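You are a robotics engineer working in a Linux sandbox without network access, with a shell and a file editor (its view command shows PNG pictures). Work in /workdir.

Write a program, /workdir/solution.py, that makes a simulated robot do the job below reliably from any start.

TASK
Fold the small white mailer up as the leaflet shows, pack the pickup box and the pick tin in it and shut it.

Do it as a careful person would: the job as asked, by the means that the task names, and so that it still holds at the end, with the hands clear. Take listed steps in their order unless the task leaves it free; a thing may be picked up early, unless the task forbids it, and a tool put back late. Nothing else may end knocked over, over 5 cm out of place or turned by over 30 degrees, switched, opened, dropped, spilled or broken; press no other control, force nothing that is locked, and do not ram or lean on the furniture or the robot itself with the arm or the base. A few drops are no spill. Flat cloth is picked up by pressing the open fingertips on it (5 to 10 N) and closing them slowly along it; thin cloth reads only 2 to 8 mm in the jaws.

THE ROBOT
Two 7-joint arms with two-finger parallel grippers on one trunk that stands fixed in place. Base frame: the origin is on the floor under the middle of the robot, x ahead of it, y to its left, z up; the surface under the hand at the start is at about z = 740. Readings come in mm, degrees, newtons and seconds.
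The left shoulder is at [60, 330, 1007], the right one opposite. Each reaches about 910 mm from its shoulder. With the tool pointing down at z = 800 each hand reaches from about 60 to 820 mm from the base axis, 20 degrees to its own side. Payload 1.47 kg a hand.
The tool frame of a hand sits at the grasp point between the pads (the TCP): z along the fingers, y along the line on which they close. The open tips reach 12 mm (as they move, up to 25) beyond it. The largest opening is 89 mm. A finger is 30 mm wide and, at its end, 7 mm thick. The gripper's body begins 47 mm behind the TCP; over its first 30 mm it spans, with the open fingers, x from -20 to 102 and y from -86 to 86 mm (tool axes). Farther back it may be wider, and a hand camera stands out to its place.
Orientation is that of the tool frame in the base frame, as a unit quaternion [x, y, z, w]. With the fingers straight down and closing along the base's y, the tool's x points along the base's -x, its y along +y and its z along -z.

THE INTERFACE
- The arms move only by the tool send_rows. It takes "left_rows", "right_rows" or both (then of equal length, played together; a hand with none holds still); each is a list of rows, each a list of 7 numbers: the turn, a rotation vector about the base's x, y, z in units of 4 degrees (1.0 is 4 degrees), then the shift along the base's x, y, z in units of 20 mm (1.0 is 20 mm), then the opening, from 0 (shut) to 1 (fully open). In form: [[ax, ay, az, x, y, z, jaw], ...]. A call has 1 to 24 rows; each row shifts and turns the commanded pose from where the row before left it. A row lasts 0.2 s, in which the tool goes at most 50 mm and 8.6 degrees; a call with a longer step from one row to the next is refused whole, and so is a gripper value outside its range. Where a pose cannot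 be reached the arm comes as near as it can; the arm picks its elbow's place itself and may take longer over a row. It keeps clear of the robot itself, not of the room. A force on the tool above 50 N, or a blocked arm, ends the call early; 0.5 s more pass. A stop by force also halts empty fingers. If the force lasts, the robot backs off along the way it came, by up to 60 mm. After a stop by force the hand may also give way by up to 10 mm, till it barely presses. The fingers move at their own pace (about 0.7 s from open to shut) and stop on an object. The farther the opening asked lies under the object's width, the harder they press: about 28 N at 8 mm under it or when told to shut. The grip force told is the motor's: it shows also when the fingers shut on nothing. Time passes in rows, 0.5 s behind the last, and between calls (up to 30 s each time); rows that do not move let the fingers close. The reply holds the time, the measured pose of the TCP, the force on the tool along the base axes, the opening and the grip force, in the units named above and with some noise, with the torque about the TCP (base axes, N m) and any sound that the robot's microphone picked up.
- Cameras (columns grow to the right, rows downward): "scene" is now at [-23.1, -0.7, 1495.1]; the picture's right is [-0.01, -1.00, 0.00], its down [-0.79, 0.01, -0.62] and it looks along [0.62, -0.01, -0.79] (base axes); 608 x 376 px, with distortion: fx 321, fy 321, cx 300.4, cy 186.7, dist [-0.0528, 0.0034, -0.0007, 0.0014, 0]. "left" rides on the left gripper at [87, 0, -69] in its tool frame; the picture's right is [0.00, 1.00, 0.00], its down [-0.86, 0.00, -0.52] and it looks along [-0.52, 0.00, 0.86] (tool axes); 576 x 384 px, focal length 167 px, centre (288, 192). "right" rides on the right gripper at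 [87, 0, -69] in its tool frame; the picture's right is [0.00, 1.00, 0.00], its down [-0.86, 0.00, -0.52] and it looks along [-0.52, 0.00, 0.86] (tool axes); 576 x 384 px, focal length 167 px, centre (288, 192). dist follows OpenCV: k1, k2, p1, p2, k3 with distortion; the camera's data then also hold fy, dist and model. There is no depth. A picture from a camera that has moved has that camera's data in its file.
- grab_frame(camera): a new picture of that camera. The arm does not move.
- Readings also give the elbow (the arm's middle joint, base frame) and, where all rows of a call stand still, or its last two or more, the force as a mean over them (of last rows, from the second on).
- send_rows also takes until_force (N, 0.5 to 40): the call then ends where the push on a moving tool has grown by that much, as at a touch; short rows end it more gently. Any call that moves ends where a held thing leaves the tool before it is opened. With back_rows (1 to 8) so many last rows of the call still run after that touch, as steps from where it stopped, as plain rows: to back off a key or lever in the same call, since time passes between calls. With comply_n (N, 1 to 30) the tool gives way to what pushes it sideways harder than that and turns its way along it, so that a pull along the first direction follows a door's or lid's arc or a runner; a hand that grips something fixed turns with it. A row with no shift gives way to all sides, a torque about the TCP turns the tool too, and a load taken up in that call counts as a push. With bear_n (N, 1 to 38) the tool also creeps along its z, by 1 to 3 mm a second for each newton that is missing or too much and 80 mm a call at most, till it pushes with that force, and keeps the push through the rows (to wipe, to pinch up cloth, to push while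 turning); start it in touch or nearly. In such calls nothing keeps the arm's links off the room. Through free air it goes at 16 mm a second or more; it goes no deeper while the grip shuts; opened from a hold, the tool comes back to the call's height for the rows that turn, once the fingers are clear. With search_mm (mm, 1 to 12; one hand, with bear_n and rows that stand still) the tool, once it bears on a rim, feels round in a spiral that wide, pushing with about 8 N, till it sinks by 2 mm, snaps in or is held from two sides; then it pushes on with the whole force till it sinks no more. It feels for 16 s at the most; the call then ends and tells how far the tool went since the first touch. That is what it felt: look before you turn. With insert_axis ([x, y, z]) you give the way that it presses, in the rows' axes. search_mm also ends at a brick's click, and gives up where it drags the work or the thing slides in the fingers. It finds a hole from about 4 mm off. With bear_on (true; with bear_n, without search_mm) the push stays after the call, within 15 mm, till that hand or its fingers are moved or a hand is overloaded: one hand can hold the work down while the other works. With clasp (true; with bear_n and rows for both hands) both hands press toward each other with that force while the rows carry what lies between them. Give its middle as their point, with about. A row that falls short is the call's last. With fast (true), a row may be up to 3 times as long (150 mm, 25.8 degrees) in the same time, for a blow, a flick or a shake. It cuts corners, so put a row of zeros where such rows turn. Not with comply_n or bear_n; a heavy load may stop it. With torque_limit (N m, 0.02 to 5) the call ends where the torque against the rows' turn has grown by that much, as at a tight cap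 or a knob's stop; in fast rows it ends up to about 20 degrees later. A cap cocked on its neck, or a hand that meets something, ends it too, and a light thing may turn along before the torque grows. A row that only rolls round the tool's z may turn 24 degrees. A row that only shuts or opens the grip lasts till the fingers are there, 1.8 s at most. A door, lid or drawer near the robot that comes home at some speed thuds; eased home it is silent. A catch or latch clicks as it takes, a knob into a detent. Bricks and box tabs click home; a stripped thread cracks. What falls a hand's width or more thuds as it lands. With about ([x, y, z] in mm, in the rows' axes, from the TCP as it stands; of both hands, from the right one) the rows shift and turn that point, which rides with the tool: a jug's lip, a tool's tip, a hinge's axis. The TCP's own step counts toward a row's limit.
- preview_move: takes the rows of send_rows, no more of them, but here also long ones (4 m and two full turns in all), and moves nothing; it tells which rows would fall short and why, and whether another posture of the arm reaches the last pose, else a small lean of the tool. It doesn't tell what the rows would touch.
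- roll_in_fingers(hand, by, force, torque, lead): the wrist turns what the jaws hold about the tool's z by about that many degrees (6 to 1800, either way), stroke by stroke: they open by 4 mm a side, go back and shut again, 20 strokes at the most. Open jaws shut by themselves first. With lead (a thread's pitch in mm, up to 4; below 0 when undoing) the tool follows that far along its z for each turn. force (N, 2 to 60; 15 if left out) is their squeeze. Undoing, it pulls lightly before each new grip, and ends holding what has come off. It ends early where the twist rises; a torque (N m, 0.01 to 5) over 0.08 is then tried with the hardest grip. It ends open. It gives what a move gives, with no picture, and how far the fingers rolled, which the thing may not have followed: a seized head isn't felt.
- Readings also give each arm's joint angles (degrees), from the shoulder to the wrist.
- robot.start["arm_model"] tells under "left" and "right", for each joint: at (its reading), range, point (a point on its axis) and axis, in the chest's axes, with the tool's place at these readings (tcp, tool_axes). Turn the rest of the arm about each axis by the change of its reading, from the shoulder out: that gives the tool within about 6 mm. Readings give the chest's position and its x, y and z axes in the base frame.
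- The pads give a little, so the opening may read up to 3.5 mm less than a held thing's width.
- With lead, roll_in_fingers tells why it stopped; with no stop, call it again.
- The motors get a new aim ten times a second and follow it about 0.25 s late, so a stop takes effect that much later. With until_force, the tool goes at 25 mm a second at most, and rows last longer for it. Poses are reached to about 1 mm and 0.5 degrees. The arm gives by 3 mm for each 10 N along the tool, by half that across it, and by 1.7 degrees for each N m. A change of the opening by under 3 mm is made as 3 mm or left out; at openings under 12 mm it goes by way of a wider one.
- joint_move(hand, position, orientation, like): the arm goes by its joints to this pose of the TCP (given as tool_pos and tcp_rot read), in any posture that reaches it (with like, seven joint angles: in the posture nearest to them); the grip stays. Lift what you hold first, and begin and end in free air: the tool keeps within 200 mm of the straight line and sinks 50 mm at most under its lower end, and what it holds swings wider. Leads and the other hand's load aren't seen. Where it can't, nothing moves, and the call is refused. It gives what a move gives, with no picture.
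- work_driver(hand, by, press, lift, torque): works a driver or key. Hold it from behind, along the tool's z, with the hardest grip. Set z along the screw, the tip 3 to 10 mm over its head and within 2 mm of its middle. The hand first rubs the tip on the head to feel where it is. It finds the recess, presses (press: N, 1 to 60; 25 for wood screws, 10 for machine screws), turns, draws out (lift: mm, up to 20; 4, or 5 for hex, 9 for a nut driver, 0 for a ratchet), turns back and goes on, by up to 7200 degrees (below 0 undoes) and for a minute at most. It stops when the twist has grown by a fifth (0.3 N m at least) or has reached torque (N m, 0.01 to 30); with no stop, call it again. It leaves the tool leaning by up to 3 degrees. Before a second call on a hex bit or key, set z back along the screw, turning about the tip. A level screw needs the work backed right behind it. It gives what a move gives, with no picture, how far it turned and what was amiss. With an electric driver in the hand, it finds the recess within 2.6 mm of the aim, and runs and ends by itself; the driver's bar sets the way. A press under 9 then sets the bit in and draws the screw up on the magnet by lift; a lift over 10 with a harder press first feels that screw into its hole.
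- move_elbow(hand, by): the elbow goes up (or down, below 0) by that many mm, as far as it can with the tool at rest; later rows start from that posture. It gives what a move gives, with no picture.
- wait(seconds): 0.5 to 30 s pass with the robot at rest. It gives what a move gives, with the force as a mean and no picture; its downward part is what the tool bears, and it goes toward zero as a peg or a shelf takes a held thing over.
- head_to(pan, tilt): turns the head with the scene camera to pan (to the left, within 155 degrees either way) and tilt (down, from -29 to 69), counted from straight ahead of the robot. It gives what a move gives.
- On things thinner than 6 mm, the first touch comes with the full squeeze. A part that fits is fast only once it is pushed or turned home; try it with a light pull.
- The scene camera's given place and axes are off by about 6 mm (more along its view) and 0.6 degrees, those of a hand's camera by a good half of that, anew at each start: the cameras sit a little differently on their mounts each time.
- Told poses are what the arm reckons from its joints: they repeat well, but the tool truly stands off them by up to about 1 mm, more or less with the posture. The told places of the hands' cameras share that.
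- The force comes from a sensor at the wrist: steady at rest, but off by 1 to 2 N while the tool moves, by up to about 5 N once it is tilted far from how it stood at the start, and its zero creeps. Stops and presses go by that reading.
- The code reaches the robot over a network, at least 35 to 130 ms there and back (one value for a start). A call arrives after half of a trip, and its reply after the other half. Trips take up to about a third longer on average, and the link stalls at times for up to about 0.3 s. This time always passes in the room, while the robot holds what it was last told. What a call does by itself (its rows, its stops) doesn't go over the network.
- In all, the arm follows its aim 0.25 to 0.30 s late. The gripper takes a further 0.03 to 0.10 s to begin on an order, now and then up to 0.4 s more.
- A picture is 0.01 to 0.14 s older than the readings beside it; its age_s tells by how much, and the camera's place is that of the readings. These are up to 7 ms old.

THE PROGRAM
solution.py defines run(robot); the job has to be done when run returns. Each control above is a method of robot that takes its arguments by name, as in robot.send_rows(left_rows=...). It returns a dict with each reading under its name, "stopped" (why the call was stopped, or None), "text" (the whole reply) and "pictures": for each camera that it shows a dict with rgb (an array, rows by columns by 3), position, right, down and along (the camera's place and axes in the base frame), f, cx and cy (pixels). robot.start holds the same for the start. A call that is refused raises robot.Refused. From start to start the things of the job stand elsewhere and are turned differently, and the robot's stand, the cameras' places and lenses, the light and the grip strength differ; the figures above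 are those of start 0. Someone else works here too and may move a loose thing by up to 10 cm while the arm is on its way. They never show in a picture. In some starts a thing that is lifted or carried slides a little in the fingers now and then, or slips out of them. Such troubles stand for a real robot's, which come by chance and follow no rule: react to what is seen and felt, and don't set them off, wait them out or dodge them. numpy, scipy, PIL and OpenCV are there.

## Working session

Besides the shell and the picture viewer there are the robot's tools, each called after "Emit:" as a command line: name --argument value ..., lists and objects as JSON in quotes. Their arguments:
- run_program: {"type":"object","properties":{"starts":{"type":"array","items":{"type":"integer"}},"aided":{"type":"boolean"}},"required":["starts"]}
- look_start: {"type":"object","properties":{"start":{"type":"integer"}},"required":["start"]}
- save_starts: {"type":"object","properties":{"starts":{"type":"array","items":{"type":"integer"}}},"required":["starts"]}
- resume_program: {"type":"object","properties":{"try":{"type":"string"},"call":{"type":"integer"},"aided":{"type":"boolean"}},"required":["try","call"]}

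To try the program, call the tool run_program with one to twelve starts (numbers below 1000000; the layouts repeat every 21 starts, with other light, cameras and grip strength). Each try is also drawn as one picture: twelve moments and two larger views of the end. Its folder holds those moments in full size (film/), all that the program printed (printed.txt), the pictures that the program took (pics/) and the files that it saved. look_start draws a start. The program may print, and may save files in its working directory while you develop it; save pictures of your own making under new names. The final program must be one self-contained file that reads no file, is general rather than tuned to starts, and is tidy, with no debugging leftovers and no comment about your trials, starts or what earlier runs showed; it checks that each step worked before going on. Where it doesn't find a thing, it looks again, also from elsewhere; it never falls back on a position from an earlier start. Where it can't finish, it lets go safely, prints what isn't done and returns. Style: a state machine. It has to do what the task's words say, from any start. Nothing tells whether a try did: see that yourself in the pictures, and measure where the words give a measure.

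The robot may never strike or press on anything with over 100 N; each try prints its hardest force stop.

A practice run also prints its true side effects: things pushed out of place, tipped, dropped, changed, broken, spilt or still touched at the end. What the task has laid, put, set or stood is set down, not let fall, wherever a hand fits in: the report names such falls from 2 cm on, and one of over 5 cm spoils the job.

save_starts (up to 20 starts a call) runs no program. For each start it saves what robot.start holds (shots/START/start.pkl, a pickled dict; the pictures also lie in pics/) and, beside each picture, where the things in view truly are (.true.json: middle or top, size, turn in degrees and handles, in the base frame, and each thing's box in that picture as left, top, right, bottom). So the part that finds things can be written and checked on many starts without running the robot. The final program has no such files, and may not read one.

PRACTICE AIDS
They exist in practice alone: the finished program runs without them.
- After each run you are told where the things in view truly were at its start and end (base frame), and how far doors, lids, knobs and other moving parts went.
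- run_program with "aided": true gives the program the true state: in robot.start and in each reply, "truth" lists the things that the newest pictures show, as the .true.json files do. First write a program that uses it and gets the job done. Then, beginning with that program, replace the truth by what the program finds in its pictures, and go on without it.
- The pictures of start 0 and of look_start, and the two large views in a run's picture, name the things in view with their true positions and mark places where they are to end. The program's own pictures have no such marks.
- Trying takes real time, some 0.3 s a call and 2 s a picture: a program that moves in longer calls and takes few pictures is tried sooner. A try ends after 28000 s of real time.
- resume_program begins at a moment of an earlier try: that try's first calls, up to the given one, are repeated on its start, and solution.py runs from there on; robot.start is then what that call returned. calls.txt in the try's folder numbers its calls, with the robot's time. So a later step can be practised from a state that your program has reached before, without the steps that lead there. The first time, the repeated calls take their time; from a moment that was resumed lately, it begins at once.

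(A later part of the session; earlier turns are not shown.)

```bash
cd /workdir && ls && cat lib.py
```

```text
e1.py
e2.py
fitc.py
geo.py
kin.py
lib.py
mk.py
mont.py
ortho.py
pics
runs
shots
show.py
solution.py
start0
t.py
top.py
v
import numpy as np, cv2, math
from scipy.spatial.transform import Rotation as Rot
np.set_printoptions(precision=1,suppress=True,linewidth=200)
def A(*a): return np.array(a,float)
def unit(v): v=np.asarray(v,float); return v/np.linalg.norm(v)
def rotv(axis,deg): return Rot.from_rotvec(unit(axis)*math.radians(deg)).as_matrix()
def sind(a): return math.sin(math.radians(a))
def cosd(a): return math.cos(math.radians(a))
X,Y,Z=np.eye(3)
def ori(z,x):
    z=unit(z); x=unit(np.asarray(x,float)-z*np.dot(x,z)); return np.column_stack([x,np.cross(z,x),z])
DOWN=ori(-Z,-X)
H=('left','right')
TIP=24.
class Bot:
    """poses are those of the shut finger tips, in the work frame"""
    def __init__(s,robot):
        s.r=robot; s.last=robot.start
        s.o=np.zeros(3); s.F=np.eye(3)
        s.p={};s.R={}
        for h in H: s.sync(h)
        s.j={h:s.last[h+'_width']/89 for h in H}
        if INIT:
            for h in H: s.p[h],s.R[h]=map(np.array,INIT[h])
    def sync(s,h): s.p[h]=np.array(s.last[h+'_tool_pos'],float); s.R[h]=Rot.from_quat(s.last[h+'_tcp_rot']).as_matrix()
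    def frame(s,o,yaw): s.o=np.array(o,float); s.F=rotv(Z,yaw)
    def tow(s,p,R): return s.F.T@(p+TIP*R[:,2]-s.o), s.F.T@R
    def cmd(s,h): return s.tow(s.p[h],s.R[h])
    def meas(s,h): return s.tow(np.array(s.last[h+'_tool_pos'],float),Rot.from_quat(s.last[h+'_tcp_rot']).as_matrix())
    def force(s,h): return s.F.T@np.array(s.last[h+'_contact_force'],float)
    def path(s,ways,mm=40,deg=7,**kw):
        """ways: list of {hand:(tip,R,jaw)}"""
        hs=[h for h in H if any(h in w for w in ways)]
        cur={h:(*s.cmd(h),s.j[h]) for h in hs}; seq=[]
        for w in ways:
            n=1;G={}
            for h in hs:
                g=list(w.get(h,()))+[None]*3; p0,R0,j0=cur[h]
                p=p0 if g[0] is None else np.asarray(g[0],float); R=R0 if g[1] is None else g[1]; j=j0 if g[2] is None else g[2]
                rv=Rot.from_matrix(R@R0.T).as_rotvec(); G[h]=(p0,R0,p-p0,rv,j); cur[h]=(p,R,j)
                n=max(n,math.ceil(np.linalg.norm(p-p0)/w.get('mm',mm)-1e-6),math.ceil(np.degrees(np.linalg.norm(rv))/deg-1e-6))
            n=max(n,w.get('n',1))
            for k in range(1,n+1): seq.append({h:(g[0]+g[2]*k/n,Rot.from_rotvec(g[3]*k/n).as_matrix()@g[1],g[4]) for h,g in G.items()})
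        for i in range(0,len(seq),24):
            rows={h+'_rows':[] for h in hs}
            for w in seq[i:i+24]:
                for h in hs:
                    R=s.F@w[h][1]; p=s.o+s.F@w[h][0]-TIP*R[:,2]
                    rows[h+'_rows'].append([float(x) for x in (*np.degrees(Rot.from_matrix(R@s.R[h].T).as_rotvec())/4,*(p-s.p[h])/20,min(1,max(0,w[h][2])))])
                    s.p[h],s.R[h],s.j[h]=p,R,w[h][2]
            s.last=s.r.send_rows(**rows,**kw)
            s.record()
            extra=[l for l in s.last['text'].split('\n') if not l.startswith(('time_s','left_','right_','chest','stops so far','head pan','left joints','right joints'))]
            extra=[l.replace('the force on the tool changed by as much as was asked; the commanded pose now lies on the row\'s line, as far along as the tool got','touch') for l in extra]
            if extra: print('   >>',' | '.join(extra)[:300])
            if s.last['stopped']:
                for h in hs: s.sync(h)
                if 'until_force' not in kw: s.log('FORCE'); raise SystemExit
                break
        for h in hs:
            e=np.linalg.norm(s.meas(h)[0]-s.cmd(h)[0])
            if e>6+1.5*np.linalg.norm(s.force(h)): print('   SHORT',h,round(e,1)); s.sync(h)
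        return s.last
    def record(s):
        import pickle
        with open('rec.pkl','ab') as f: pickle.dump((dict(s.p),dict(s.R),{k:v for k,v in s.last.items() if k not in('pictures','text')}),f)
    def go(s,h,p=None,R=None,j=None,**kw): return s.path([{h:(p,R,j)}],**kw)
    def by(s,h,d,**kw): return s.go(h,s.cmd(h)[0]+np.asarray(d,float),**kw)
    def log(s,tag='',hs=H,k=()):
        f=lambda v:','.join('%.1f'%x for x in v)
        T=s.truth(s.last,None)
        print(tag,*[f"|{h[0]} {f(s.meas(h)[0])} F{f(s.force(h))}" for h in hs],*[f'{x}={T.get(x)}' for x in k])
    def snap(s,c,tag=''):
        r=s.r.grab_frame(camera=c); s.truth(r,tag); return r['pictures'][c]
    def truth(s,r,tag=''):
        T=r.get('truth') or []
        if isinstance(T,dict): T=T['things']
        out={}
        for t in T:
            n=t['name']
            if n=='small white mailer': out['M']='%d,%d,%d/%d/%d'%(*t['centre'],t['yaw']+90,t['tilt'])
            elif 'mailer' in n and 'now' in t: out[''.join(w[0] for w in n.split()[3:]) if 'tuck' not in n else 'tuck']=t['now']
        if tag is not None: print('   T',tag,' '.join(f'{k}={v}' for k,v in sorted(out.items()) if k=='M' or abs(v)>.5))
        s.T={t['name']:t for t in T}
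        return out
class Arm:
    """Kinematics of one arm in the base frame."""
    def __init__(s,start,h):
        m=start['arm_model'][h]; c=np.array(start['chest position'],float); C=np.array(start['chest axes'],float).T
        s.q0=np.array(m['at'],float); s.lim=np.array(m['range'],float)
        s.pt=np.array(m['point'])@C.T+c; s.ax=np.array([unit(a) for a in m['axis']])@C.T
        s.tcp=C@m['tcp']+c; s.R0=Rot.from_matrix(C@np.array(m['tool_axes']).T).as_matrix(); s.side=1 if h=='left' else -1
    def fk(s,q):
        R=np.eye(3); t=np.zeros(3); P=np.zeros((7,3)); W=np.zeros((7,3))
        for i in range(7):
            P[i]=R@s.pt[i]+t; W[i]=R@s.ax[i]
            Q=cv2.Rodrigues(W[i]*math.radians(q[i]-s.q0[i]))[0]
            R=Q@R; t=Q@(t-P[i])+P[i]
        return R@s.tcp+t,R@s.R0,P,W
    def ik(s,p,R,q,rest=None,n=60):
        q=np.array(q,float)
        for k in range(n):
            t,Q,P,W=s.fk(q)
            e=np.r_[(p-t)/300,cv2.Rodrigues(R@Q.T)[0].ravel()]
            J=np.vstack([np.cross(W,t-P).T/300,W.T])
            Ji=J.T@np.linalg.inv(J@J.T+1e-3*np.eye(6)); d=Ji@e
            if rest is not None and k<n-15: d+=(np.eye(7)-Ji@J)@np.radians(rest-q)*.3
            elif np.abs(e).max()<1e-3: break
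            q=np.clip(q+np.degrees(d*min(1,.4/(np.abs(d).max()+1e-9))),s.lim[:,0]+2,s.lim[:,1]-2)
        return q,np.linalg.norm(e)*300
def jmove(b,h,tip,R,q7=None):
    a=Arm(b.r.start,h); Rb=b.F@R; p=b.o+b.F@np.asarray(tip,float)-TIP*Rb[:,2]
    best=None
    for s7 in (-120,0,120) if q7 is None else (q7,):
        rest=A(15,20,15,90,0,70,s7)
        q,e=a.ik(p,Rb,rest,rest=np.r_[rest[:6],s7])
        c=e*10+np.abs(q-rest)[:6].sum()+max(0,abs(q[6])-150)*3
        if best is None or c<best[0]: best=(c,q,e)
    b.last=b.r.joint_move(hand=h,position=[float(x) for x in p],orientation=[float(x) for x in Rot.from_matrix(Rb).as_quat()],like=[float(x) for x in best[1]])
    b.sync(h)
def home(b):
    for h,s in (('left',1),('right',-1)):
        jmove(b,h,b.F.T@(A(430,300*s,980)-b.o),b.F.T@ori(-Z,Y*s))
def reach(w): return math.sqrt(55**2-(w/2-8.5)**2)-54.3
def at(P,R,w,y,x=0):
    """pose that puts the point (x,y) of the plane of the finger ends at P"""
    return (np.asarray(P,float)-R@A(x,y,reach(w)),R,w/89)
STIFF=A(430,520,800,800,400,400,400)
def comp(b,h):
    if not hasattr(b,'arms'): b.arms={k:Arm(b.r.start,k) for k in H}
    t,Q,P,W=b.arms[h].fk(b.last[h+'_joint angles']); J=b.F.T@np.cross(W,t+TIP*Q[:,2]-P).T/1000
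    return (J/STIFF)@J.T*1000
def press(b,h,F,n=2,tol=1.5):
    for i in range(n):
        d=np.asarray(F,float)-b.force(h)
        if np.linalg.norm(d)<tol: break
        b.by(h,-comp(b,h)@d,mm=5)
def frame_true(b):
    b.truth(b.last,None); m=b.T['small white mailer']; b.frame((m['centre'][0],m['centre'][1],740),m['yaw']+90)
def touch(P,n,R,w=0):
    """pose in which the shut tip rests at P on a face with outward normal n"""
    n=unit(n); a,c=R[:,0]@n,R[:,1]@n
    k=15*math.tanh(5*a)*R[:,0]+7*math.tanh(5*c)*R[:,1]
    k=k+n*(15*abs(a)+7*abs(c)-k@n)
    return (np.asarray(P,float)+k,R,0)
def lean(cam,toward=None,deg=0):
    """tool pointing down, camera toward cam, wrist leaning toward a direction"""
    R=ori(-Z,cam)
    return R if not deg else rotv(np.cross(Z,toward),deg)@R
def low(R): return 15*abs(R[2,0])+6.5*abs(R[2,1])
def hold(b,h,u,v,R,N,z=3,side=(0,0),via=()):
    P=A(u,v,z+low(R))
    b.path([*[{h:w} for w in via],{h:(P+A(0,0,20),R,0)}])
    b.path([{h:(P+A(0,0,2),)},{h:(P-comp(b,h)@A(*side,N),),'mm':8}])
def look(b,tag=''):
    b.snap('scene',tag)
def cage(b,x,y,yaw):
    o0=b.o.copy(); a0=math.degrees(math.atan2(b.F[1,0],b.F[0,0]))
    P={'left':A(-63,148,0),'right':A(71,-140,0)}; R={'left':lean(Y),'right':lean(X)}
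    out={'left':A(-10,10,0),'right':A(10,-10,0)}
    b.path([{h:(P[h]+out[h]+A(0,0,60),R[h],0) for h in H},{h:(P[h]+out[h]+A(0,0,6),) for h in H},{h:(P[h]+out[h]+A(0,0,-1.5),) for h in H}|{'mm':8},{h:(P[h]-.1*out[h]+A(0,0,-1.5),) for h in H}|{'mm':8}])
    b.log('caged')
    ws=[]
    for t in np.linspace(0,1,15)[1:]:
        Q=rotv(Z,(yaw-a0)*t); d=b.F.T@(A(x,y,740)-o0)*t
        ws.append({h:(d+Q@(P[h]-.1*out[h]+A(0,0,-1.5)),Q@R[h]) for h in H})
    b.path(ws); b.log('moved',k=('M',))
    b.frame((x,y,740),yaw)
    b.path([{h:(P[h]+.5*out[h]+A(0,0,0),) for h in H},{h:(P[h]+out[h]+A(0,0,70),) for h in H}])
def slope(t,s=1): return A(s*cosd(t),0,sind(t))
def outward(t,s=1): return A(s*sind(t),0,-cosd(t))
def lead(P,s,l,below=0,w=0):
    """the finger's front edge at P (or its front face, so far above the edge); s: side of the base it stands on; w: opening, then the far finger's pad"""
    R=lean(Y,s*X,l); y=-s*w/2 if w else s*6.5
    return (np.asarray(P,float)+y*R[:,1]+(below-reach(w))*R[:,2],R,w/89)
def prise(b,h,s,hinge,r,v,N,top,K=()):
    """friction lift of a flat flap by its edge"""
    R=lean(Y); E=A(s*(hinge+r+6.5),v,-1.5)
    b.path([{h:(E+A(s*9,0,30),R,0)},{h:(E+A(s*9,0,6),)},{h:(E+A(s*9,0,0),),'mm':5},{h:(E+A(s*1,0,0),),'mm':5}])
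    d=-comp(b,h)@A(s*N,0,0)
    b.path([{h:(E+d,),'mm':4}]); b.log('push',[h],K)
    b.path([{h:(A(s*(hinge+6.5),v,-1.5)+r*slope(t,s)+d,),'mm':10} for t in np.linspace(0,top,9)[1:]]); b.log('top',[h],K)
    b.path([{h:(E+A(s*15,0,r*sind(top)*.6),),'mm':25}]); b.log('off',[h],K)
def back_wall(b):
    K=('bw','l','tuck'); h='right'
    b.path([{'left':((-20,0,60),lean(Y,-X,35)),h:((295,0,40),lean(Y))}])
    hold(b,'left',-20,0,lean(Y,-X,35),25)
    prise(b,h,1,54,215,0,7,33,K)
    O=A(54,0,0)
    b.path([{h:lead((290,0,60),1,25,0,70),'n':3},{h:lead((285,0,4.5),1,25,0,70),'mm':20}]+[{h:lead(O+r*slope(t),1,l,s,70),'mm':18} for t,r,s,l in ((4,213,11,25),(12,212,20,28),(24,212,26,33),(36,212,29,36))]); b.log('lid',[h],K)
    b.path([{h:(None,None,0)}]); b.log('pinch',[h],K); print(b.last['right_width'])
    b.path([{h:(O+183*slope(t),lean(Y,X,l)),'mm':25} for t,l in ((55,30),(70,18),(85,6),(100,-5),(112,-10))]); b.log('up',H,K)
    b.path([{h:(O+183*slope(t),lean(Y,X,l)),'mm':30} for t,l in ((95,-3),(80,10),(62,28))]); b.log('back',[h],K)
    b.path([{h:(None,None,.6)},{h:(O+235*slope(58),)},{h:((260,0,150),lean(Y,X,42),0)},{h:((230,0,60),)},{h:lead((150,0,38),1,42)}]); b.log('down',[h],K)
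    O=A(54,0,1.5)
    for ws in (((60,50,42),),((80,50,42),(100,50,42)),((120,51,40),(140,52,33)),((155,52,28),),((170,52,25),),((182,52,25),)):
        b.path([{h:lead(O+r*slope(t)+1.5*outward(t),1,l),'mm':12} for t,r,l in ws]); b.log(f'f{ws[-1][0]}',H if ws[0][0]>100 else [h],K)
    b.path([{h:lead(O+50*slope(t)+4*outward(t),1,l),'mm':20} for t,l in ((150,30),(120,40),(90,42))]+[{h:lead((125,0,45),1,42)}]); b.log('rest',[h],K+('M',))
```

```bash
cd /workdir && cat mk.py && echo ------- && cat e1.py && echo ------ && cat e2.py && echo ----- && cat show.py && echo ---- && cat top.py && ls runs 2>/dev/null | head -50
```

```text
import sys,pickle,re,glob,numpy as np
# mk.py exp.py [try call] : builds solution.py; with try+call embeds the commanded poses of that moment
src=open('lib.py').read()+open(sys.argv[1]).read(); init='INIT=None\n'
if len(sys.argv)>2:
    d=glob.glob(f'runs/{sys.argv[2]}*')[0]; n=int(sys.argv[3])
    line=[l for l in open(d+'/calls.txt') if re.match(rf'\s*{n}\b',l)][0]; print(line[:100])
    t=float(re.findall(r'([\d.]+) ?s',line)[0])
    best=None
    with open(d+'/rec.pkl','rb') as f:
        while True:
            try: r=pickle.load(f)
            except EOFError: break
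            if r[2]['time_s']<=t+.06: best=r
    print('rec',best[2]['time_s'])
    init='INIT='+repr({h:(best[0][h].tolist(),best[1][h].tolist()) for h in best[0]})+'\n'
open('solution.py','w').write(init+src)
-------
def run(robot):
    b=Bot(robot); look(b); frame_true(b)
    back_wall(b)
    b.path([{'left':((-30,0,30),)},{'left':((-135,-45,50),lean(Y)),'right':((200,0,120),)},{'right':((200,0,270),lean(Y))}])
    look(b)
------
def run(robot):
    b=Bot(robot); home(b); robot.head_to(pan=-25,tilt=32)
    p=b.snap('scene'); c=np.array(p['position']); a=np.array(p['along']); r=np.array(p['right']); d=np.array(p['down'])
    tip=c+a*470+d*150+r*0
    for x,j in ((r,0),(a,0),(a,1),(-a,0)):
        R=ori(d,x)
        try: jmove(b,'right',tip,R)
        except robot.Refused as e: print(e); continue
        b.path([{'right':(None,None,j),'n':4}])
        p=b.snap('scene'); print(b.meas('right'))
        np.savez(f'hand{int(b.last["time_s"])}.npz',rgb=p['rgb'],tip=b.meas('right')[0],R=b.meas('right')[1],**{k:p[k] for k in('position','right','down','along','f','cx','cy','dist','fy')})
-----
import sys,glob,cv2,numpy as np,os
# usage: show.py [run] pattern... ; montage of the pictures of a run
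args=sys.argv[1:]
runs=sorted(glob.glob('/workdir/runs/*'))
run=runs[-1]
if args and args[0].startswith('r='): run=[r for r in runs if os.path.basename(r).startswith(args[0][2:])][-1]; args=args[1:]
sc=1.0; cols=3
if args and args[0].startswith('s='): sc=float(args[0][2:]); args=args[1:]
if args and args[0].startswith('c='): cols=int(args[0][2:]); args=args[1:]
fs=[f for f in sorted(glob.glob(run+'/pics/*.png')) if not os.path.basename(f).startswith('000')]
print(run,[os.path.basename(f)[:-4] for f in fs])
if args: fs=eval('fs['+args[0]+']') if ':' in args[0] else [fs[int(i)] for i in args[0].split(',')]
ims=[]
for f in fs:
    im=cv2.imread(f)
    if 'scene' in f: im=cv2.resize(im[70:262,160:448],None,fx=2,fy=2,interpolation=cv2.INTER_CUBIC)
    else: im=im[::-1,::-1].copy()
    im=cv2.resize(im,None,fx=sc,fy=sc,interpolation=cv2.INTER_CUBIC if sc>1 else cv2.INTER_AREA)
    cv2.putText(im,os.path.basename(f)[:-4],(4,16),0,.55,(0,255,255),1); ims.append(im)
cols=min(cols,len(ims))
while len(ims)%cols: ims.append(np.zeros_like(ims[0]))
cv2.imwrite('/workdir/v/a.png',np.vstack([np.hstack(ims[i:i+cols]) for i in range(0,len(ims),cols)]))
----
import json,glob,pickle,numpy as np,cv2,sys
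def proj(pic,P):
    Rm=np.array([pic['right'],pic['down'],pic['along']]); c=(P-np.array(pic['position']))@Rm.T
    x,y=c[...,0]/c[...,2],c[...,1]/c[...,2]
    d=pic.get('dist')
    if d is not None:
        k1,k2,p1,p2,k3=d; r=x*x+y*y; s=1+k1*r+k2*r*r+k3*r**3
        x,y=x*s+2*p1*x*y+p2*(r+2*x*x),y*s+p1*(r+2*y*y)+2*p2*x*y
    return pic['cx']+pic['f']*x,pic['cy']+pic.get('fy',pic['f'])*y
if __name__=='__main__':
    ims=[]
    for s in range(21):
        st=pickle.load(open(f'shots/{s}/start.pkl','rb')); p=st['pictures']['scene']
        xs=np.arange(1100,200,-4.);ys=np.arange(800,-800,-4.)
        P=np.stack([*np.meshgrid(xs,ys,indexing='ij'),np.full((len(xs),len(ys)),741.)],-1)
        u,v=proj(p,P); im=cv2.remap(p['rgb'][...,::-1].copy(),u.astype('f4'),v.astype('f4'),cv2.INTER_LINEAR)
        for x in range(300,1100,100): cv2.line(im,(0,(1100-x)//4),(8 if x!=500 else 20,(1100-x)//4),(0,255,255))
        cv2.drawMarker(im,(200,150),(0,0,255),cv2.MARKER_CROSS,10)
        cv2.putText(im,str(s),(24,16),0,.55,(0,255,255),1); ims.append(im)
    ims+= [ims[0]*0]*3
    cv2.imwrite('v/a.png',np.vstack([np.hstack(ims[i:i+4]) for i in range(0,24,4)]))
003_start0
004_start20
005_start20
006_start20
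007_start20
008_start20
009_start20
010_start20
011_start20
012_start20
013_start20
014_start13
014_start20
015_start13
015_start20
016_start20
017_start16
018_start16
019_start16
020_start16
021_start16
022_start16
023_start16
024_start16
025_start16
```

```bash
cd /workdir && ls v runs/025_start16 runs/025_start16/film && cat runs/025_start16/calls.txt | cut -c1-120 && cat runs/025_start16/printed.txt | cut -c1-200; cat shots/16/pics/*scene*.true.json | head -c 3500
```

```text
runs/025_start16:
calls.txt
film
film.png
pics
printed.txt
rec.pkl
solution.py

runs/025_start16/film:
00_0s.png
01_6s.png
02_11s.png
03_21s.png
04_26s.png
05_33s.png
06_39s.png
07_45s.png
08_50s.png
09_61s.png
10_61s.png
11_61s.png

v:
a.png
b.png
m0.png
m1.png
1 5.7 s joint_move
2 11.1 s joint_move
3 12.3 s head_to
4 12.4 s grab_frame
5 16.4 s send_rows
6 19.9 s send_rows
7 21.1 s send_rows
8 21.1 s grab_frame
9 24.4 s send_rows
10 25.2 s send_rows
11 26.5 s send_rows
12 28.3 s send_rows
13 29.5 s send_rows
14 33.4 s send_rows
15 34.6 s send_rows
16 38.6 s send_rows
17 40.1 s send_rows
18 42.8 s send_rows
19 44.8 s send_rows
20 48.1 s send_rows
21 49.9 s send_rows
22 51.3 s send_rows
23 52.8 s send_rows
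24 53.9 s send_rows
25 54.9 s send_rows
26 55.8 s send_rows
27 58.0 s send_rows
28 61.0 s send_rows
29 61.1 s grab_frame
   T  M=455,29,742/-65/0
push |r 274.5,0.3,0.7 F8.3,-0.6,5.2 bw=-0.0 l=0.0 tuck=-0.0
top |r 234.4,-0.7,113.7 F3.8,-0.8,1.7 bw=12.3 l=25.1 tuck=6.4
off |r 289.5,-0.3,68.1 F-0.6,0.5,0.1 bw=-0.0 l=4.9 tuck=0.3
lid |r 176.1,-0.8,116.4 F1.3,-0.6,-0.5 bw=16.4 l=24.1 tuck=4.1
pinch |r 176.2,-0.5,117.6 F2.2,0.6,0.3 bw=24.0 l=27.4 tuck=2.8
3.1
up |l -24.1,-2.9,5.4 F-4.2,-0.9,12.1 |r -13.4,-1.9,168.9 F3.2,-0.9,-2.4 bw=102.7 l=11.6 tuck=-15.0
back |r 137.6,-0.4,162.2 F-2.7,-0.2,-4.4 bw=52.0 l=8.1 tuck=-1.8
down |r 155.0,-0.9,33.5 F0.1,-0.3,0.2 bw=45.5 l=10.6 tuck=-0.8
f60 |r 84.6,-1.2,39.6 F0.7,0.5,-0.3 bw=67.1 l=11.7 tuck=-0.8
f100 |r 52.7,-1.0,46.7 F2.2,-0.0,0.7 bw=94.0 l=11.0 tuck=-0.8
f140 |l -24.1,-2.7,4.8 F-3.8,-0.2,9.9 |r 24.3,0.2,34.9 F6.7,-1.2,5.3 bw=131.1 l=-6.1 tuck=-0.8
f155 |l -24.8,-2.7,4.4 F-4.7,0.4,8.9 |r 19.4,1.3,30.7 F11.3,-7.8,16.3 bw=138.8 l=-22.5 tuck=-0.8
f170 |l -25.1,-2.5,4.5 F-4.9,0.7,8.9 |r 15.2,1.7,25.7 F12.2,-12.0,30.4 bw=147.0 l=-38.5 tuck=-0.8
f182 |l -25.1,-2.4,4.6 F-4.4,1.7,8.4 |r 10.5,2.0,16.8 F7.8,-12.1,33.5 bw=160.8 l=-60.9 tuck=-0.8
rest |r 128.9,-0.8,40.8 F0.1,0.7,-0.3 bw=79.8 l=-24.7 tuck=-0.8 M=453,34,741/-64/0
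   T  M=453,34,742/-64/0 bw=79.8 fw=1.1 l=-24.7 rbe=-36.0 tuck=-0.8
{"time_s": 0.0, "things": [{"name": "small white mailer", "centre": [471.0, -55.0, 741.0], "size": [176.0, 108.0, 3.0], "yaw": -97.0, "tilt": 0, "foot_top_z": [740.0, 743.0], "box": [247, 238, 302, 274]}, {"name": "pickup box", "centre": [539.0, 278.0, 749.0], "size": [92.0, 42.0, 19.0], "yaw": -98.0, "tilt": 0, "foot_top_z": [740.0, 759.0], "box": [153, 251, 187, 268]}, {"name": "small white mailer inside", "top": [475.0, -56.0, 743.0], "size": [132.0, 81.0], "yaw": -97.0}, {"name": "pick tin", "centre": [532.0, -305.0, 748.0], "size": [50.0, 50.0, 16.0], "yaw": 9.0, "tilt": 0, "foot_top_z": [740.0, 756.0], "box": [330, 217, 345, 230]}, {"name": "small white mailer left inner wall", "centre": [494.0, 127.0, 741.0], "handles": [[496.0, 148.0, 741.0]], "moves": "turns", "axis": [0.99, -0.12, 0.0], "pivot": [490.0, 98.0, 741.0], "now": 0.0, "shut_open": [90.0, 0.0], "box": [207, 247, 227, 277]}, {"name": "small white mailer left wall top", "centre": [490.0, 95.0, 741.0], "moves": "turns", "axis": [0.99, -0.12, 0.0], "pivot": [489.0, 91.0, 741.0], "now": 0.0, "shut_open": [90.0, 0.0], "box": [225, 247, 229, 275]}, {"name": "small white mailer left front ear", "centre": [403.0, 63.0, 741.0], "handles": [[409.0, 80.0, 741.0]], "moves": "turns", "axis": [0.99, -0.12, 0.0], "pivot": [398.0, 39.0, 741.0], "now": -0.0, "shut_open": [90.0, 0.0], "box": [232, 273, 248, 291]}, {"name": "small white mailer left outer wall", "centre": [486.0, 62.0, 741.0], "moves": "turns", "axis": [0.99, -0.12, 0.0], "pivot": [482.0, 33.0, 741.0], "now": -0.0, "shut_open": [90.0, 0.0], "box": [227, 244, 247, 276]}, {"name": "small white mailer right inner wall", "centre": [449.0, -237.0, 741.0], "handles": [[446.0, -258.0, 741.0]], "moves":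 "turns", "axis": [-0.99, 0.12, 0.0], "pivot": [452.0, -208.0, 741.0], "now": 0.0, "shut_open": [90.0, 0.0], "box": [316, 235, 340, 262]}, {"name": "small white mailer right wall top", "centre": [453.0, -205.0, 741.0], "moves": "turns", "axis": [-0.99, 0.12, 0.0], "pivot": [453.0, -201.0, 741.0], "now": 0.0, "shut_open": [90.0, 0.0], "box": [315, 237, 322, 262]}, {"name": "small white mailer right outer wall", "centre": [457.0, -172.0, 741.0], "moves": "turns", "axis": [-0.99, 0.12, 0.0], "pivot": [460.0, -143.0, 741.0], "now": -0.0, "shut_open": [90.0, 0.0], "box": [298, 236, 321, 266]}, {"name": "small white mailer right front ear", "centre": [376.0, -153.0, 741.0], "handles": [[378.0, -171.0, 741.0]], "moves": "turns", "axis": [-0.99, 0.12, 0.0], "pivot": [377.0, -129.0, 741.0], "now": -0.0, "shut_open": [90.0, 0.0], "box": [301, 265, 319, 283]}, {"name": "small white mailer left back ear", "centre": [566.0, 43.0, 741.0], "handles": [[564.0, 61.0, 741.0]], "moves": "turns", "axis": [0.99, -0.12, 0.0], "pivot": [565.0, 19.0, 741.0], "now": 0.0, "shut_open": [90.0, 0.0], "box": [233, 231, 248, 246]}, {"name": "small white mailer right back ear", "centre": [539.0, -173.0, 741.0], "handles": [[533.0, -191.0, 741.0]], "moves": "turns", "axis": [-0.99, 0.12, 0.0], "pivot": [544.0, -150.0, 741.0], "now": 0.0, "shut_open": [90.0, 0.0], "box": [295, 225, 310, 238]}, {"name": "small white mailer front wall", "centre": [389.0, -45.0, 741.0], "moves": "turns", "axis": [0.12, 0.99, 0.0], "pivot": [418.0, -49.0, 741.0], "now": 0.0, "shut_open": [90.0, 0.0], "box": [248, 265, 304, 291]}, {"name": "small white mailer left lid wing", "centre": [648.0, 22.0, 741.0], "handles": [[661.0, 41.0, 741.0]], "moves": "turns", "axis": [0.99, -0.12, 0.0],
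```

View /workdir/runs/025_start16/film.png

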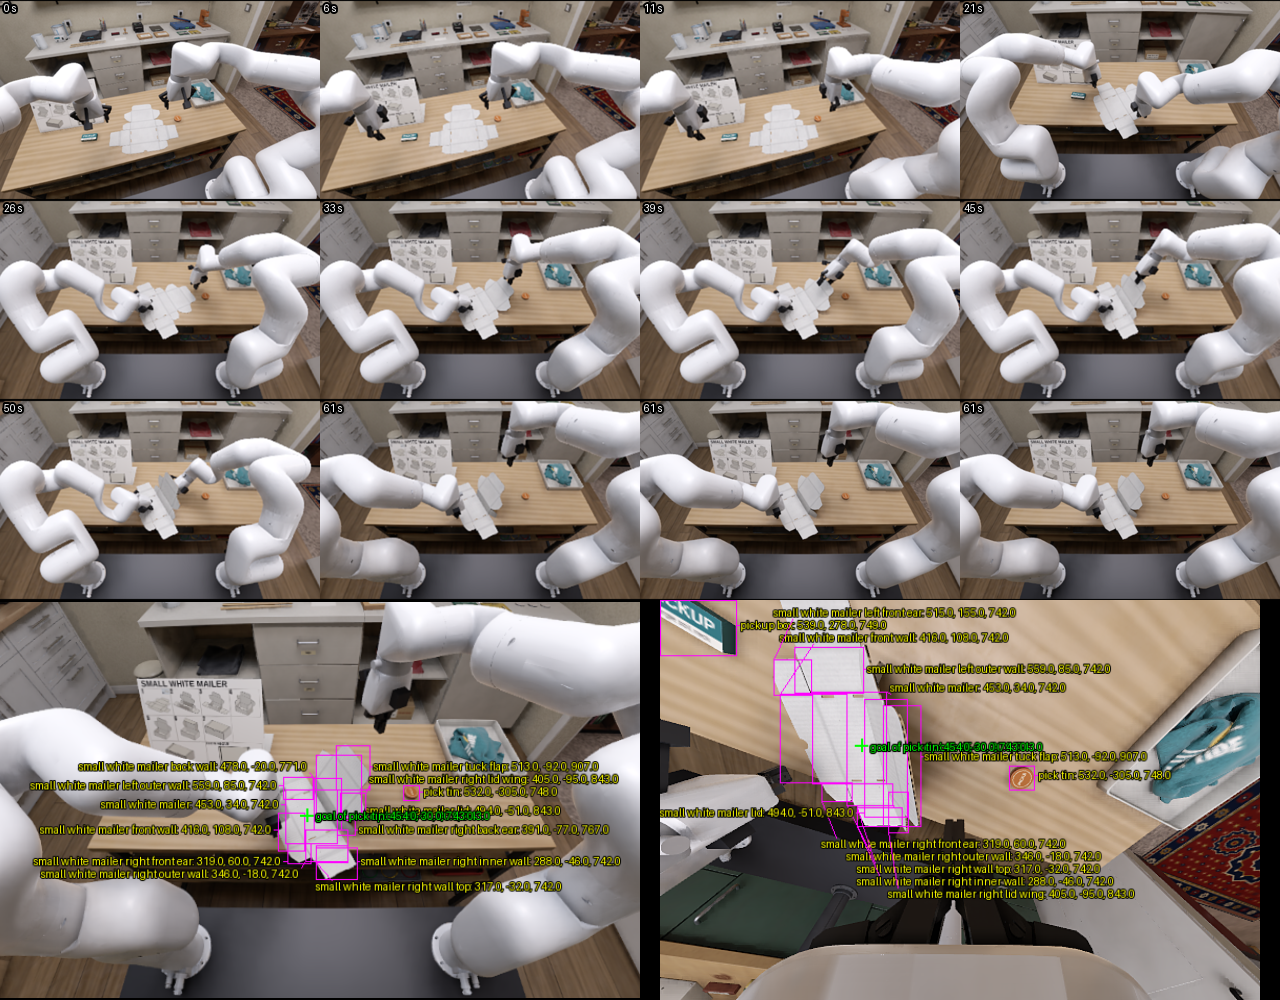

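View /workdir/start0/pics/000_scene.png

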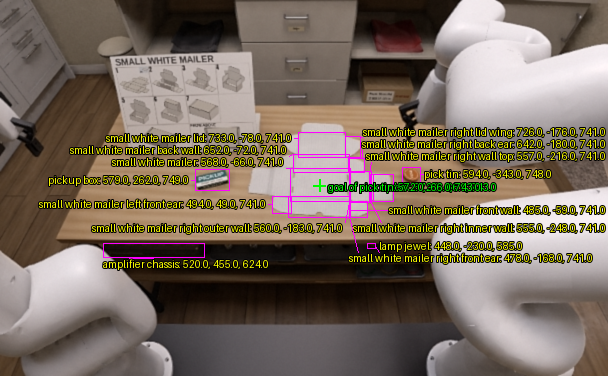

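```bash
cd /workdir && sed -n '/^def run/,$p' runs/016_start20/solution.py; cat runs/016_start20/printed.txt | cut -c1-170; echo; sed -n '/^def run/,$p' runs/015_start20/solution.py; cat runs/015_start20/printed.txt | cut -c1-170
```

```text
def run(robot):
    b=Bot(robot); frame_true(b); R=['right']; K=('fw','rfe')
    R0=ori(-Z,-Y)
    def arc(t,r=36):
        d=A(sind(t),-cosd(t),0); n=A(-cosd(t),-sind(t),0)
        return touch(A(-57,-85,25)+r*d+1.5*n,n,R0)
    b.path([{'right':((-100,-50,75),R0)},{'right':(arc(-55)[0]+A(0,0,50),)},{'right':arc(-55)}]); b.log('',k=K)
    t0=-55
    for top,back in ((45,-20),(90,10),(135,40),(175,60)):
        b.path([{'right':arc(t)} for t in np.linspace(t0,top,9)],mm=12); b.log(f'at{top}',R,K)
        t0=back
        b.path([{'right':arc(t)} for t in np.linspace(top,t0,7)],mm=16); b.log(f' rest',R,K+('M',))
    b.snap('right')
 |l 33.7,35.9,9.6 F1.2,1.5,14.6 |r -93.3,-89.5,25.9 F0.7,0.1,-0.2 fw=83.8 rfe=-32.7
at45 |r -38.9,-126.8,25.6 F-0.8,-0.7,0.1 fw=90.5 rfe=41.6
 rest |r -77.7,-104.7,25.5 F0.2,-0.3,-0.1 fw=84.0 rfe=6.1 M=572,43,741/5/0
at90 |r -20.6,-101.4,25.3 F-0.3,-1.1,0.4 fw=89.1 rfe=89.6
 rest |r -59.9,-131.2,25.2 F0.1,-0.0,0.0 fw=83.6 rfe=44.0 M=572,43,741/5/0
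at135 |r -23.3,-74.9,25.3 F0.6,-0.5,0.4 fw=83.8 rfe=133.8
 rest |r -41.6,-128.3,25.8 F0.2,0.2,0.3 fw=81.0 rfe=68.0 M=572,43,741/5/0
at175 |r -43.5,-56.1,25.8 F2.4,-1.3,0.4 fw=78.5 rfe=172.0
 rest |r -33.4,-119.6,25.7 F0.2,0.2,0.1 fw=78.7 rfe=90.1 M=571,43,741/5/0
   T  M=571,43,741/5/0 fw=78.7 lfe=-31.8 rfe=90.0

def run(robot):
    b=Bot(robot); frame_true(b); R=['right']; K=('fw',)
    RL=rotv(X,-28)@ori(-Z,Y); R0=ori(-Z,-Y); s=np.sign(R0[0,1])
    def pose(u,z,a,v=-28): return at((u,v,z),rotv(Y,-a)@R0,0,7*s,0)
    home(b)
    b.path([{'left':((20,150,150),RL,0),'right':((-125,-60,150),R0,0)},{'left':((20,-16,25),),'right':pose(-118,25,0)},{'left':((20,-16,6),),'right':pose(-118,-2,0),'mm':6}]); b.log()
    b.snap('right',None)
    press(b,'left',(3,0,25)); b.log('hold',k=('M',))
    b.go('right',*pose(-108,-2,0),mm=4); b.log('touch',R)
    press(b,'right',(-14,0,2),n=3); b.log('push',k=('M',))
    p0=b.meas('right')[0]+A(7,0,0); C=comp(b,'right')
    for t,N,Fz in ((3,14,.5),(8,14,.5),(15,14,0),(25,13,-1),(35,12,-2),(45,10,-2),(55,9,-2)):
        d=C@A(-N,0,-Fz)
        g=pose(p0[0]+58.4*(1-cosd(t))-d[0],p0[2]+58.4*sind(t)-d[2],0)
        b.go('right',*g,mm=3); b.log(f' arc{t}',R,K)
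        if t>=10 and b.truth(b.last,None)['fw']<t*.2: return
    b.by('right',(-45,0,-8),mm=6); b.log(' off',R,K+('M',)); 
    b.path([{'left':(b.meas('left')[0]+A(0,0,15),)},{'left':((40,35,20),)}]); frame_true(b)
    b.go('left',(38,35,6),mm=6); press(b,'left',(0,0,15))
    def arc(t,r=45): return pose(-54-r*cosd(t)-1.5*sind(t),1.5+r*sind(t)-1.5*cosd(t),max(0,min(45,(90-t))),-45)
    b.path([{'right':pose(-135,25,35,-45)},{'right':pose(-118,14,45,-45)}])
    t0=20
    for top in (90,130,160,180):
        b.path([{'right':arc(t)} for t in np.arange(t0,top+.1,(top-t0)/12)],mm=8); b.log(f'at{top}',R,K)
        t0=top*.35
        b.path([{'right':arc(t)} for t in np.arange(top,t0-.1,-(top-t0)/8)],mm=12); b.log(f' rest',R,K+('M',))
    b.snap('right')
 |l 20.9,-16.0,9.9 F-2.4,1.3,6.1 |r -125.1,-27.5,-0.2 F-0.9,-0.5,3.9
hold |l 20.8,-15.9,9.6 F3.6,-0.8,23.3 |r -125.1,-27.5,-0.1 F-0.7,-0.4,4.1 M=563,43,741/0/0
touch |r -119.8,-27.0,-0.3 F-8.9,-1.9,7.7
push |l 21.2,-15.8,9.7 F4.6,-1.1,22.6 |r -117.9,-27.7,0.2 F-13.9,-0.4,2.4 M=564,43,741/1/0
 arc3 |r -117.4,-27.9,4.2 F-14.2,-1.4,-0.2 fw=4.2
 arc8 |r -116.2,-28.1,9.4 F-14.5,-1.6,-0.2 fw=9.3
 arc15 |r -115.0,-28.1,15.3 F-13.7,-1.2,-0.5 fw=15.3
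 arc25 |r -110.8,-28.0,26.0 F-11.8,-1.7,1.3 fw=26.5
 arc35 |r -105.5,-28.0,34.8 F-10.3,-2.1,2.6 fw=36.7
 arc45 |r -98.8,-27.9,42.5 F-8.2,-0.9,2.7 fw=46.5
 arc55 |r -87.0,-28.0,49.6 F-0.1,-0.1,0.1 fw=22.7
 off |r -131.8,-27.7,41.6 F0.2,-0.2,-0.1 fw=22.7 M=564,43,741/1/0
at90 |r -62.5,-45.0,51.0 F-3.9,-1.2,8.8 fw=78.7
 rest |r -98.2,-46.1,18.8 F0.8,-0.1,-1.8 fw=38.2 M=572,43,741/5/0
at130 |r -28.9,-41.8,47.4 F0.9,1.9,11.2 fw=113.6
 rest |r -91.4,-46.4,28.6 F0.7,-0.1,-2.1 fw=55.4 M=572,43,741/5/0
at160 |r -19.0,-45.0,24.8 F-5.6,-1.6,11.1 fw=140.3
 rest |r -86.2,-46.4,34.0 F0.4,-0.5,-1.0 fw=71.6 M=572,43,741/5/0
at180 |r -13.6,-44.0,16.6 F-6.6,-3.4,20.5 fw=154.8
 rest |r -81.4,-46.1,37.9 F0.8,-0.3,-0.9 fw=83.8 M=572,43,741/5/0
   T  M=572,43,741/5/0 fw=83.8 lfe=-32.7 rfe=-32.7
```

```bash
cd /workdir && cat geo.py | head -60; cat kin.py | head -40; sed -n 1,60p fitc.py
```

```text
import json, numpy as np, collections
D=collections.defaultdict(list)
for s in range(21):
    T={}
    for c in ('scene','left','right'):
        for t in json.load(open(f'shots/{s}/pics/000_{c}.true.json'))['things']: T[t['name']]=t
    m=T['small white mailer']; a=np.radians(m['yaw']+90); R=np.array([[np.cos(a),np.sin(a),0],[-np.sin(a),np.cos(a),0],[0,0,1]]); o=np.array(m['centre'])*[1,1,0]
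    for n,t in T.items():
        if 'axis' in t and 'mailer' in n:
            D[n].append(np.r_[R@(t['centre']-o),R@(t['pivot']-o),R@t['axis'],R@(t.get('handles',[t['centre']])[0]-o),t['shut_open'],t['now']])
        if 'leaflet' in n: print(s,t)
np.set_printoptions(precision=1,suppress=True,linewidth=200)
for n in sorted(D): print(n[19:].ljust(20),len(D[n]),np.mean(D[n],0))
class Arm:
    """Kinematics of one arm in the base frame."""
    def __init__(s,start,h):
        m=start['arm_model'][h]; c=np.array(start['chest position'],float); C=np.array(start['chest axes'],float).T
        s.q0=np.array(m['at'],float); s.lim=np.array(m['range'],float)
        s.pt=np.array(m['point'])@C.T+c; s.ax=np.array([unit(a) for a in m['axis']])@C.T
        s.tcp=C@m['tcp']+c; s.R0=Rot.from_matrix(C@np.array(m['tool_axes']).T).as_matrix(); s.side=1 if h=='left' else -1
    def fk(s,q):
        R=np.eye(3); t=np.zeros(3); P=np.zeros((7,3)); W=np.zeros((7,3))
        for i in range(7):
            P[i]=R@s.pt[i]+t; W[i]=R@s.ax[i]
            Q=cv2.Rodrigues(W[i]*math.radians(q[i]-s.q0[i]))[0]
            R=Q@R; t=Q@(t-P[i])+P[i]
        return R@s.tcp+t,R@s.R0,P,W
    def ik(s,p,R,q,rest=None,n=60):
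        q=np.array(q,float)
        for k in range(n):
            t,Q,P,W=s.fk(q)
            e=np.r_[(p-t)/300,cv2.Rodrigues(R@Q.T)[0].ravel()]
            J=np.vstack([np.cross(W,t-P).T/300,W.T])
            Ji=J.T@np.linalg.inv(J@J.T+1e-3*np.eye(6)); d=Ji@e
            if rest is not None and k<n-15: d+=(np.eye(7)-Ji@J)@np.radians(rest-q)*.3
            elif np.abs(e).max()<1e-3: break
            q=np.clip(q+np.degrees(d*min(1,.4/(np.abs(d).max()+1e-9))),s.lim[:,0]+2,s.lim[:,1]-2)
        return q,np.linalg.norm(e)*300
exec(open('lib.py').read())
import pickle,glob
from scipy.optimize import nnls
d=pickle.load(open('shots/20/start.pkl','rb')); arms={h:Arm(d,h) for h in H}
Am=[];bm=[];info=[]
for f in sorted(glob.glob('runs/*/rec.pkl'))+sorted(glob.glob('runs/*/*/rec.pkl')):
    fh=open(f,'rb'); seen=set()
    while True:
        try: p,R,r=pickle.load(fh)
        except EOFError: break
        if r['stopped'] or '011' in f: continue
        for h in H:
            F=np.array(r[h+'_contact_force']); M=np.array(r[h+'_moment']); e=np.array(r[h+'_tool_pos'])-np.round(p[h])
            key=(h,tuple(np.round(p[h])))
            if np.linalg.norm(F)<3 or key in seen or np.linalg.norm(e)>25: continue
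            seen.add(key)
            t,Q,P,W=arms[h].fk(r[h+'_joint angles']); Jv=np.cross(W,t-P).T/1000; tau=Jv.T@F+W@M
            Am.append(Jv*tau*1000); bm.append(e); info.append((h,F))
c,_=nnls(np.vstack(Am),np.concatenate(bm)); print('1/c',1/np.maximum(c,1e-6))
for a,e,i in list(zip(Am,bm,info))[::2]: print(i[0],i[1],e,a@c)
```

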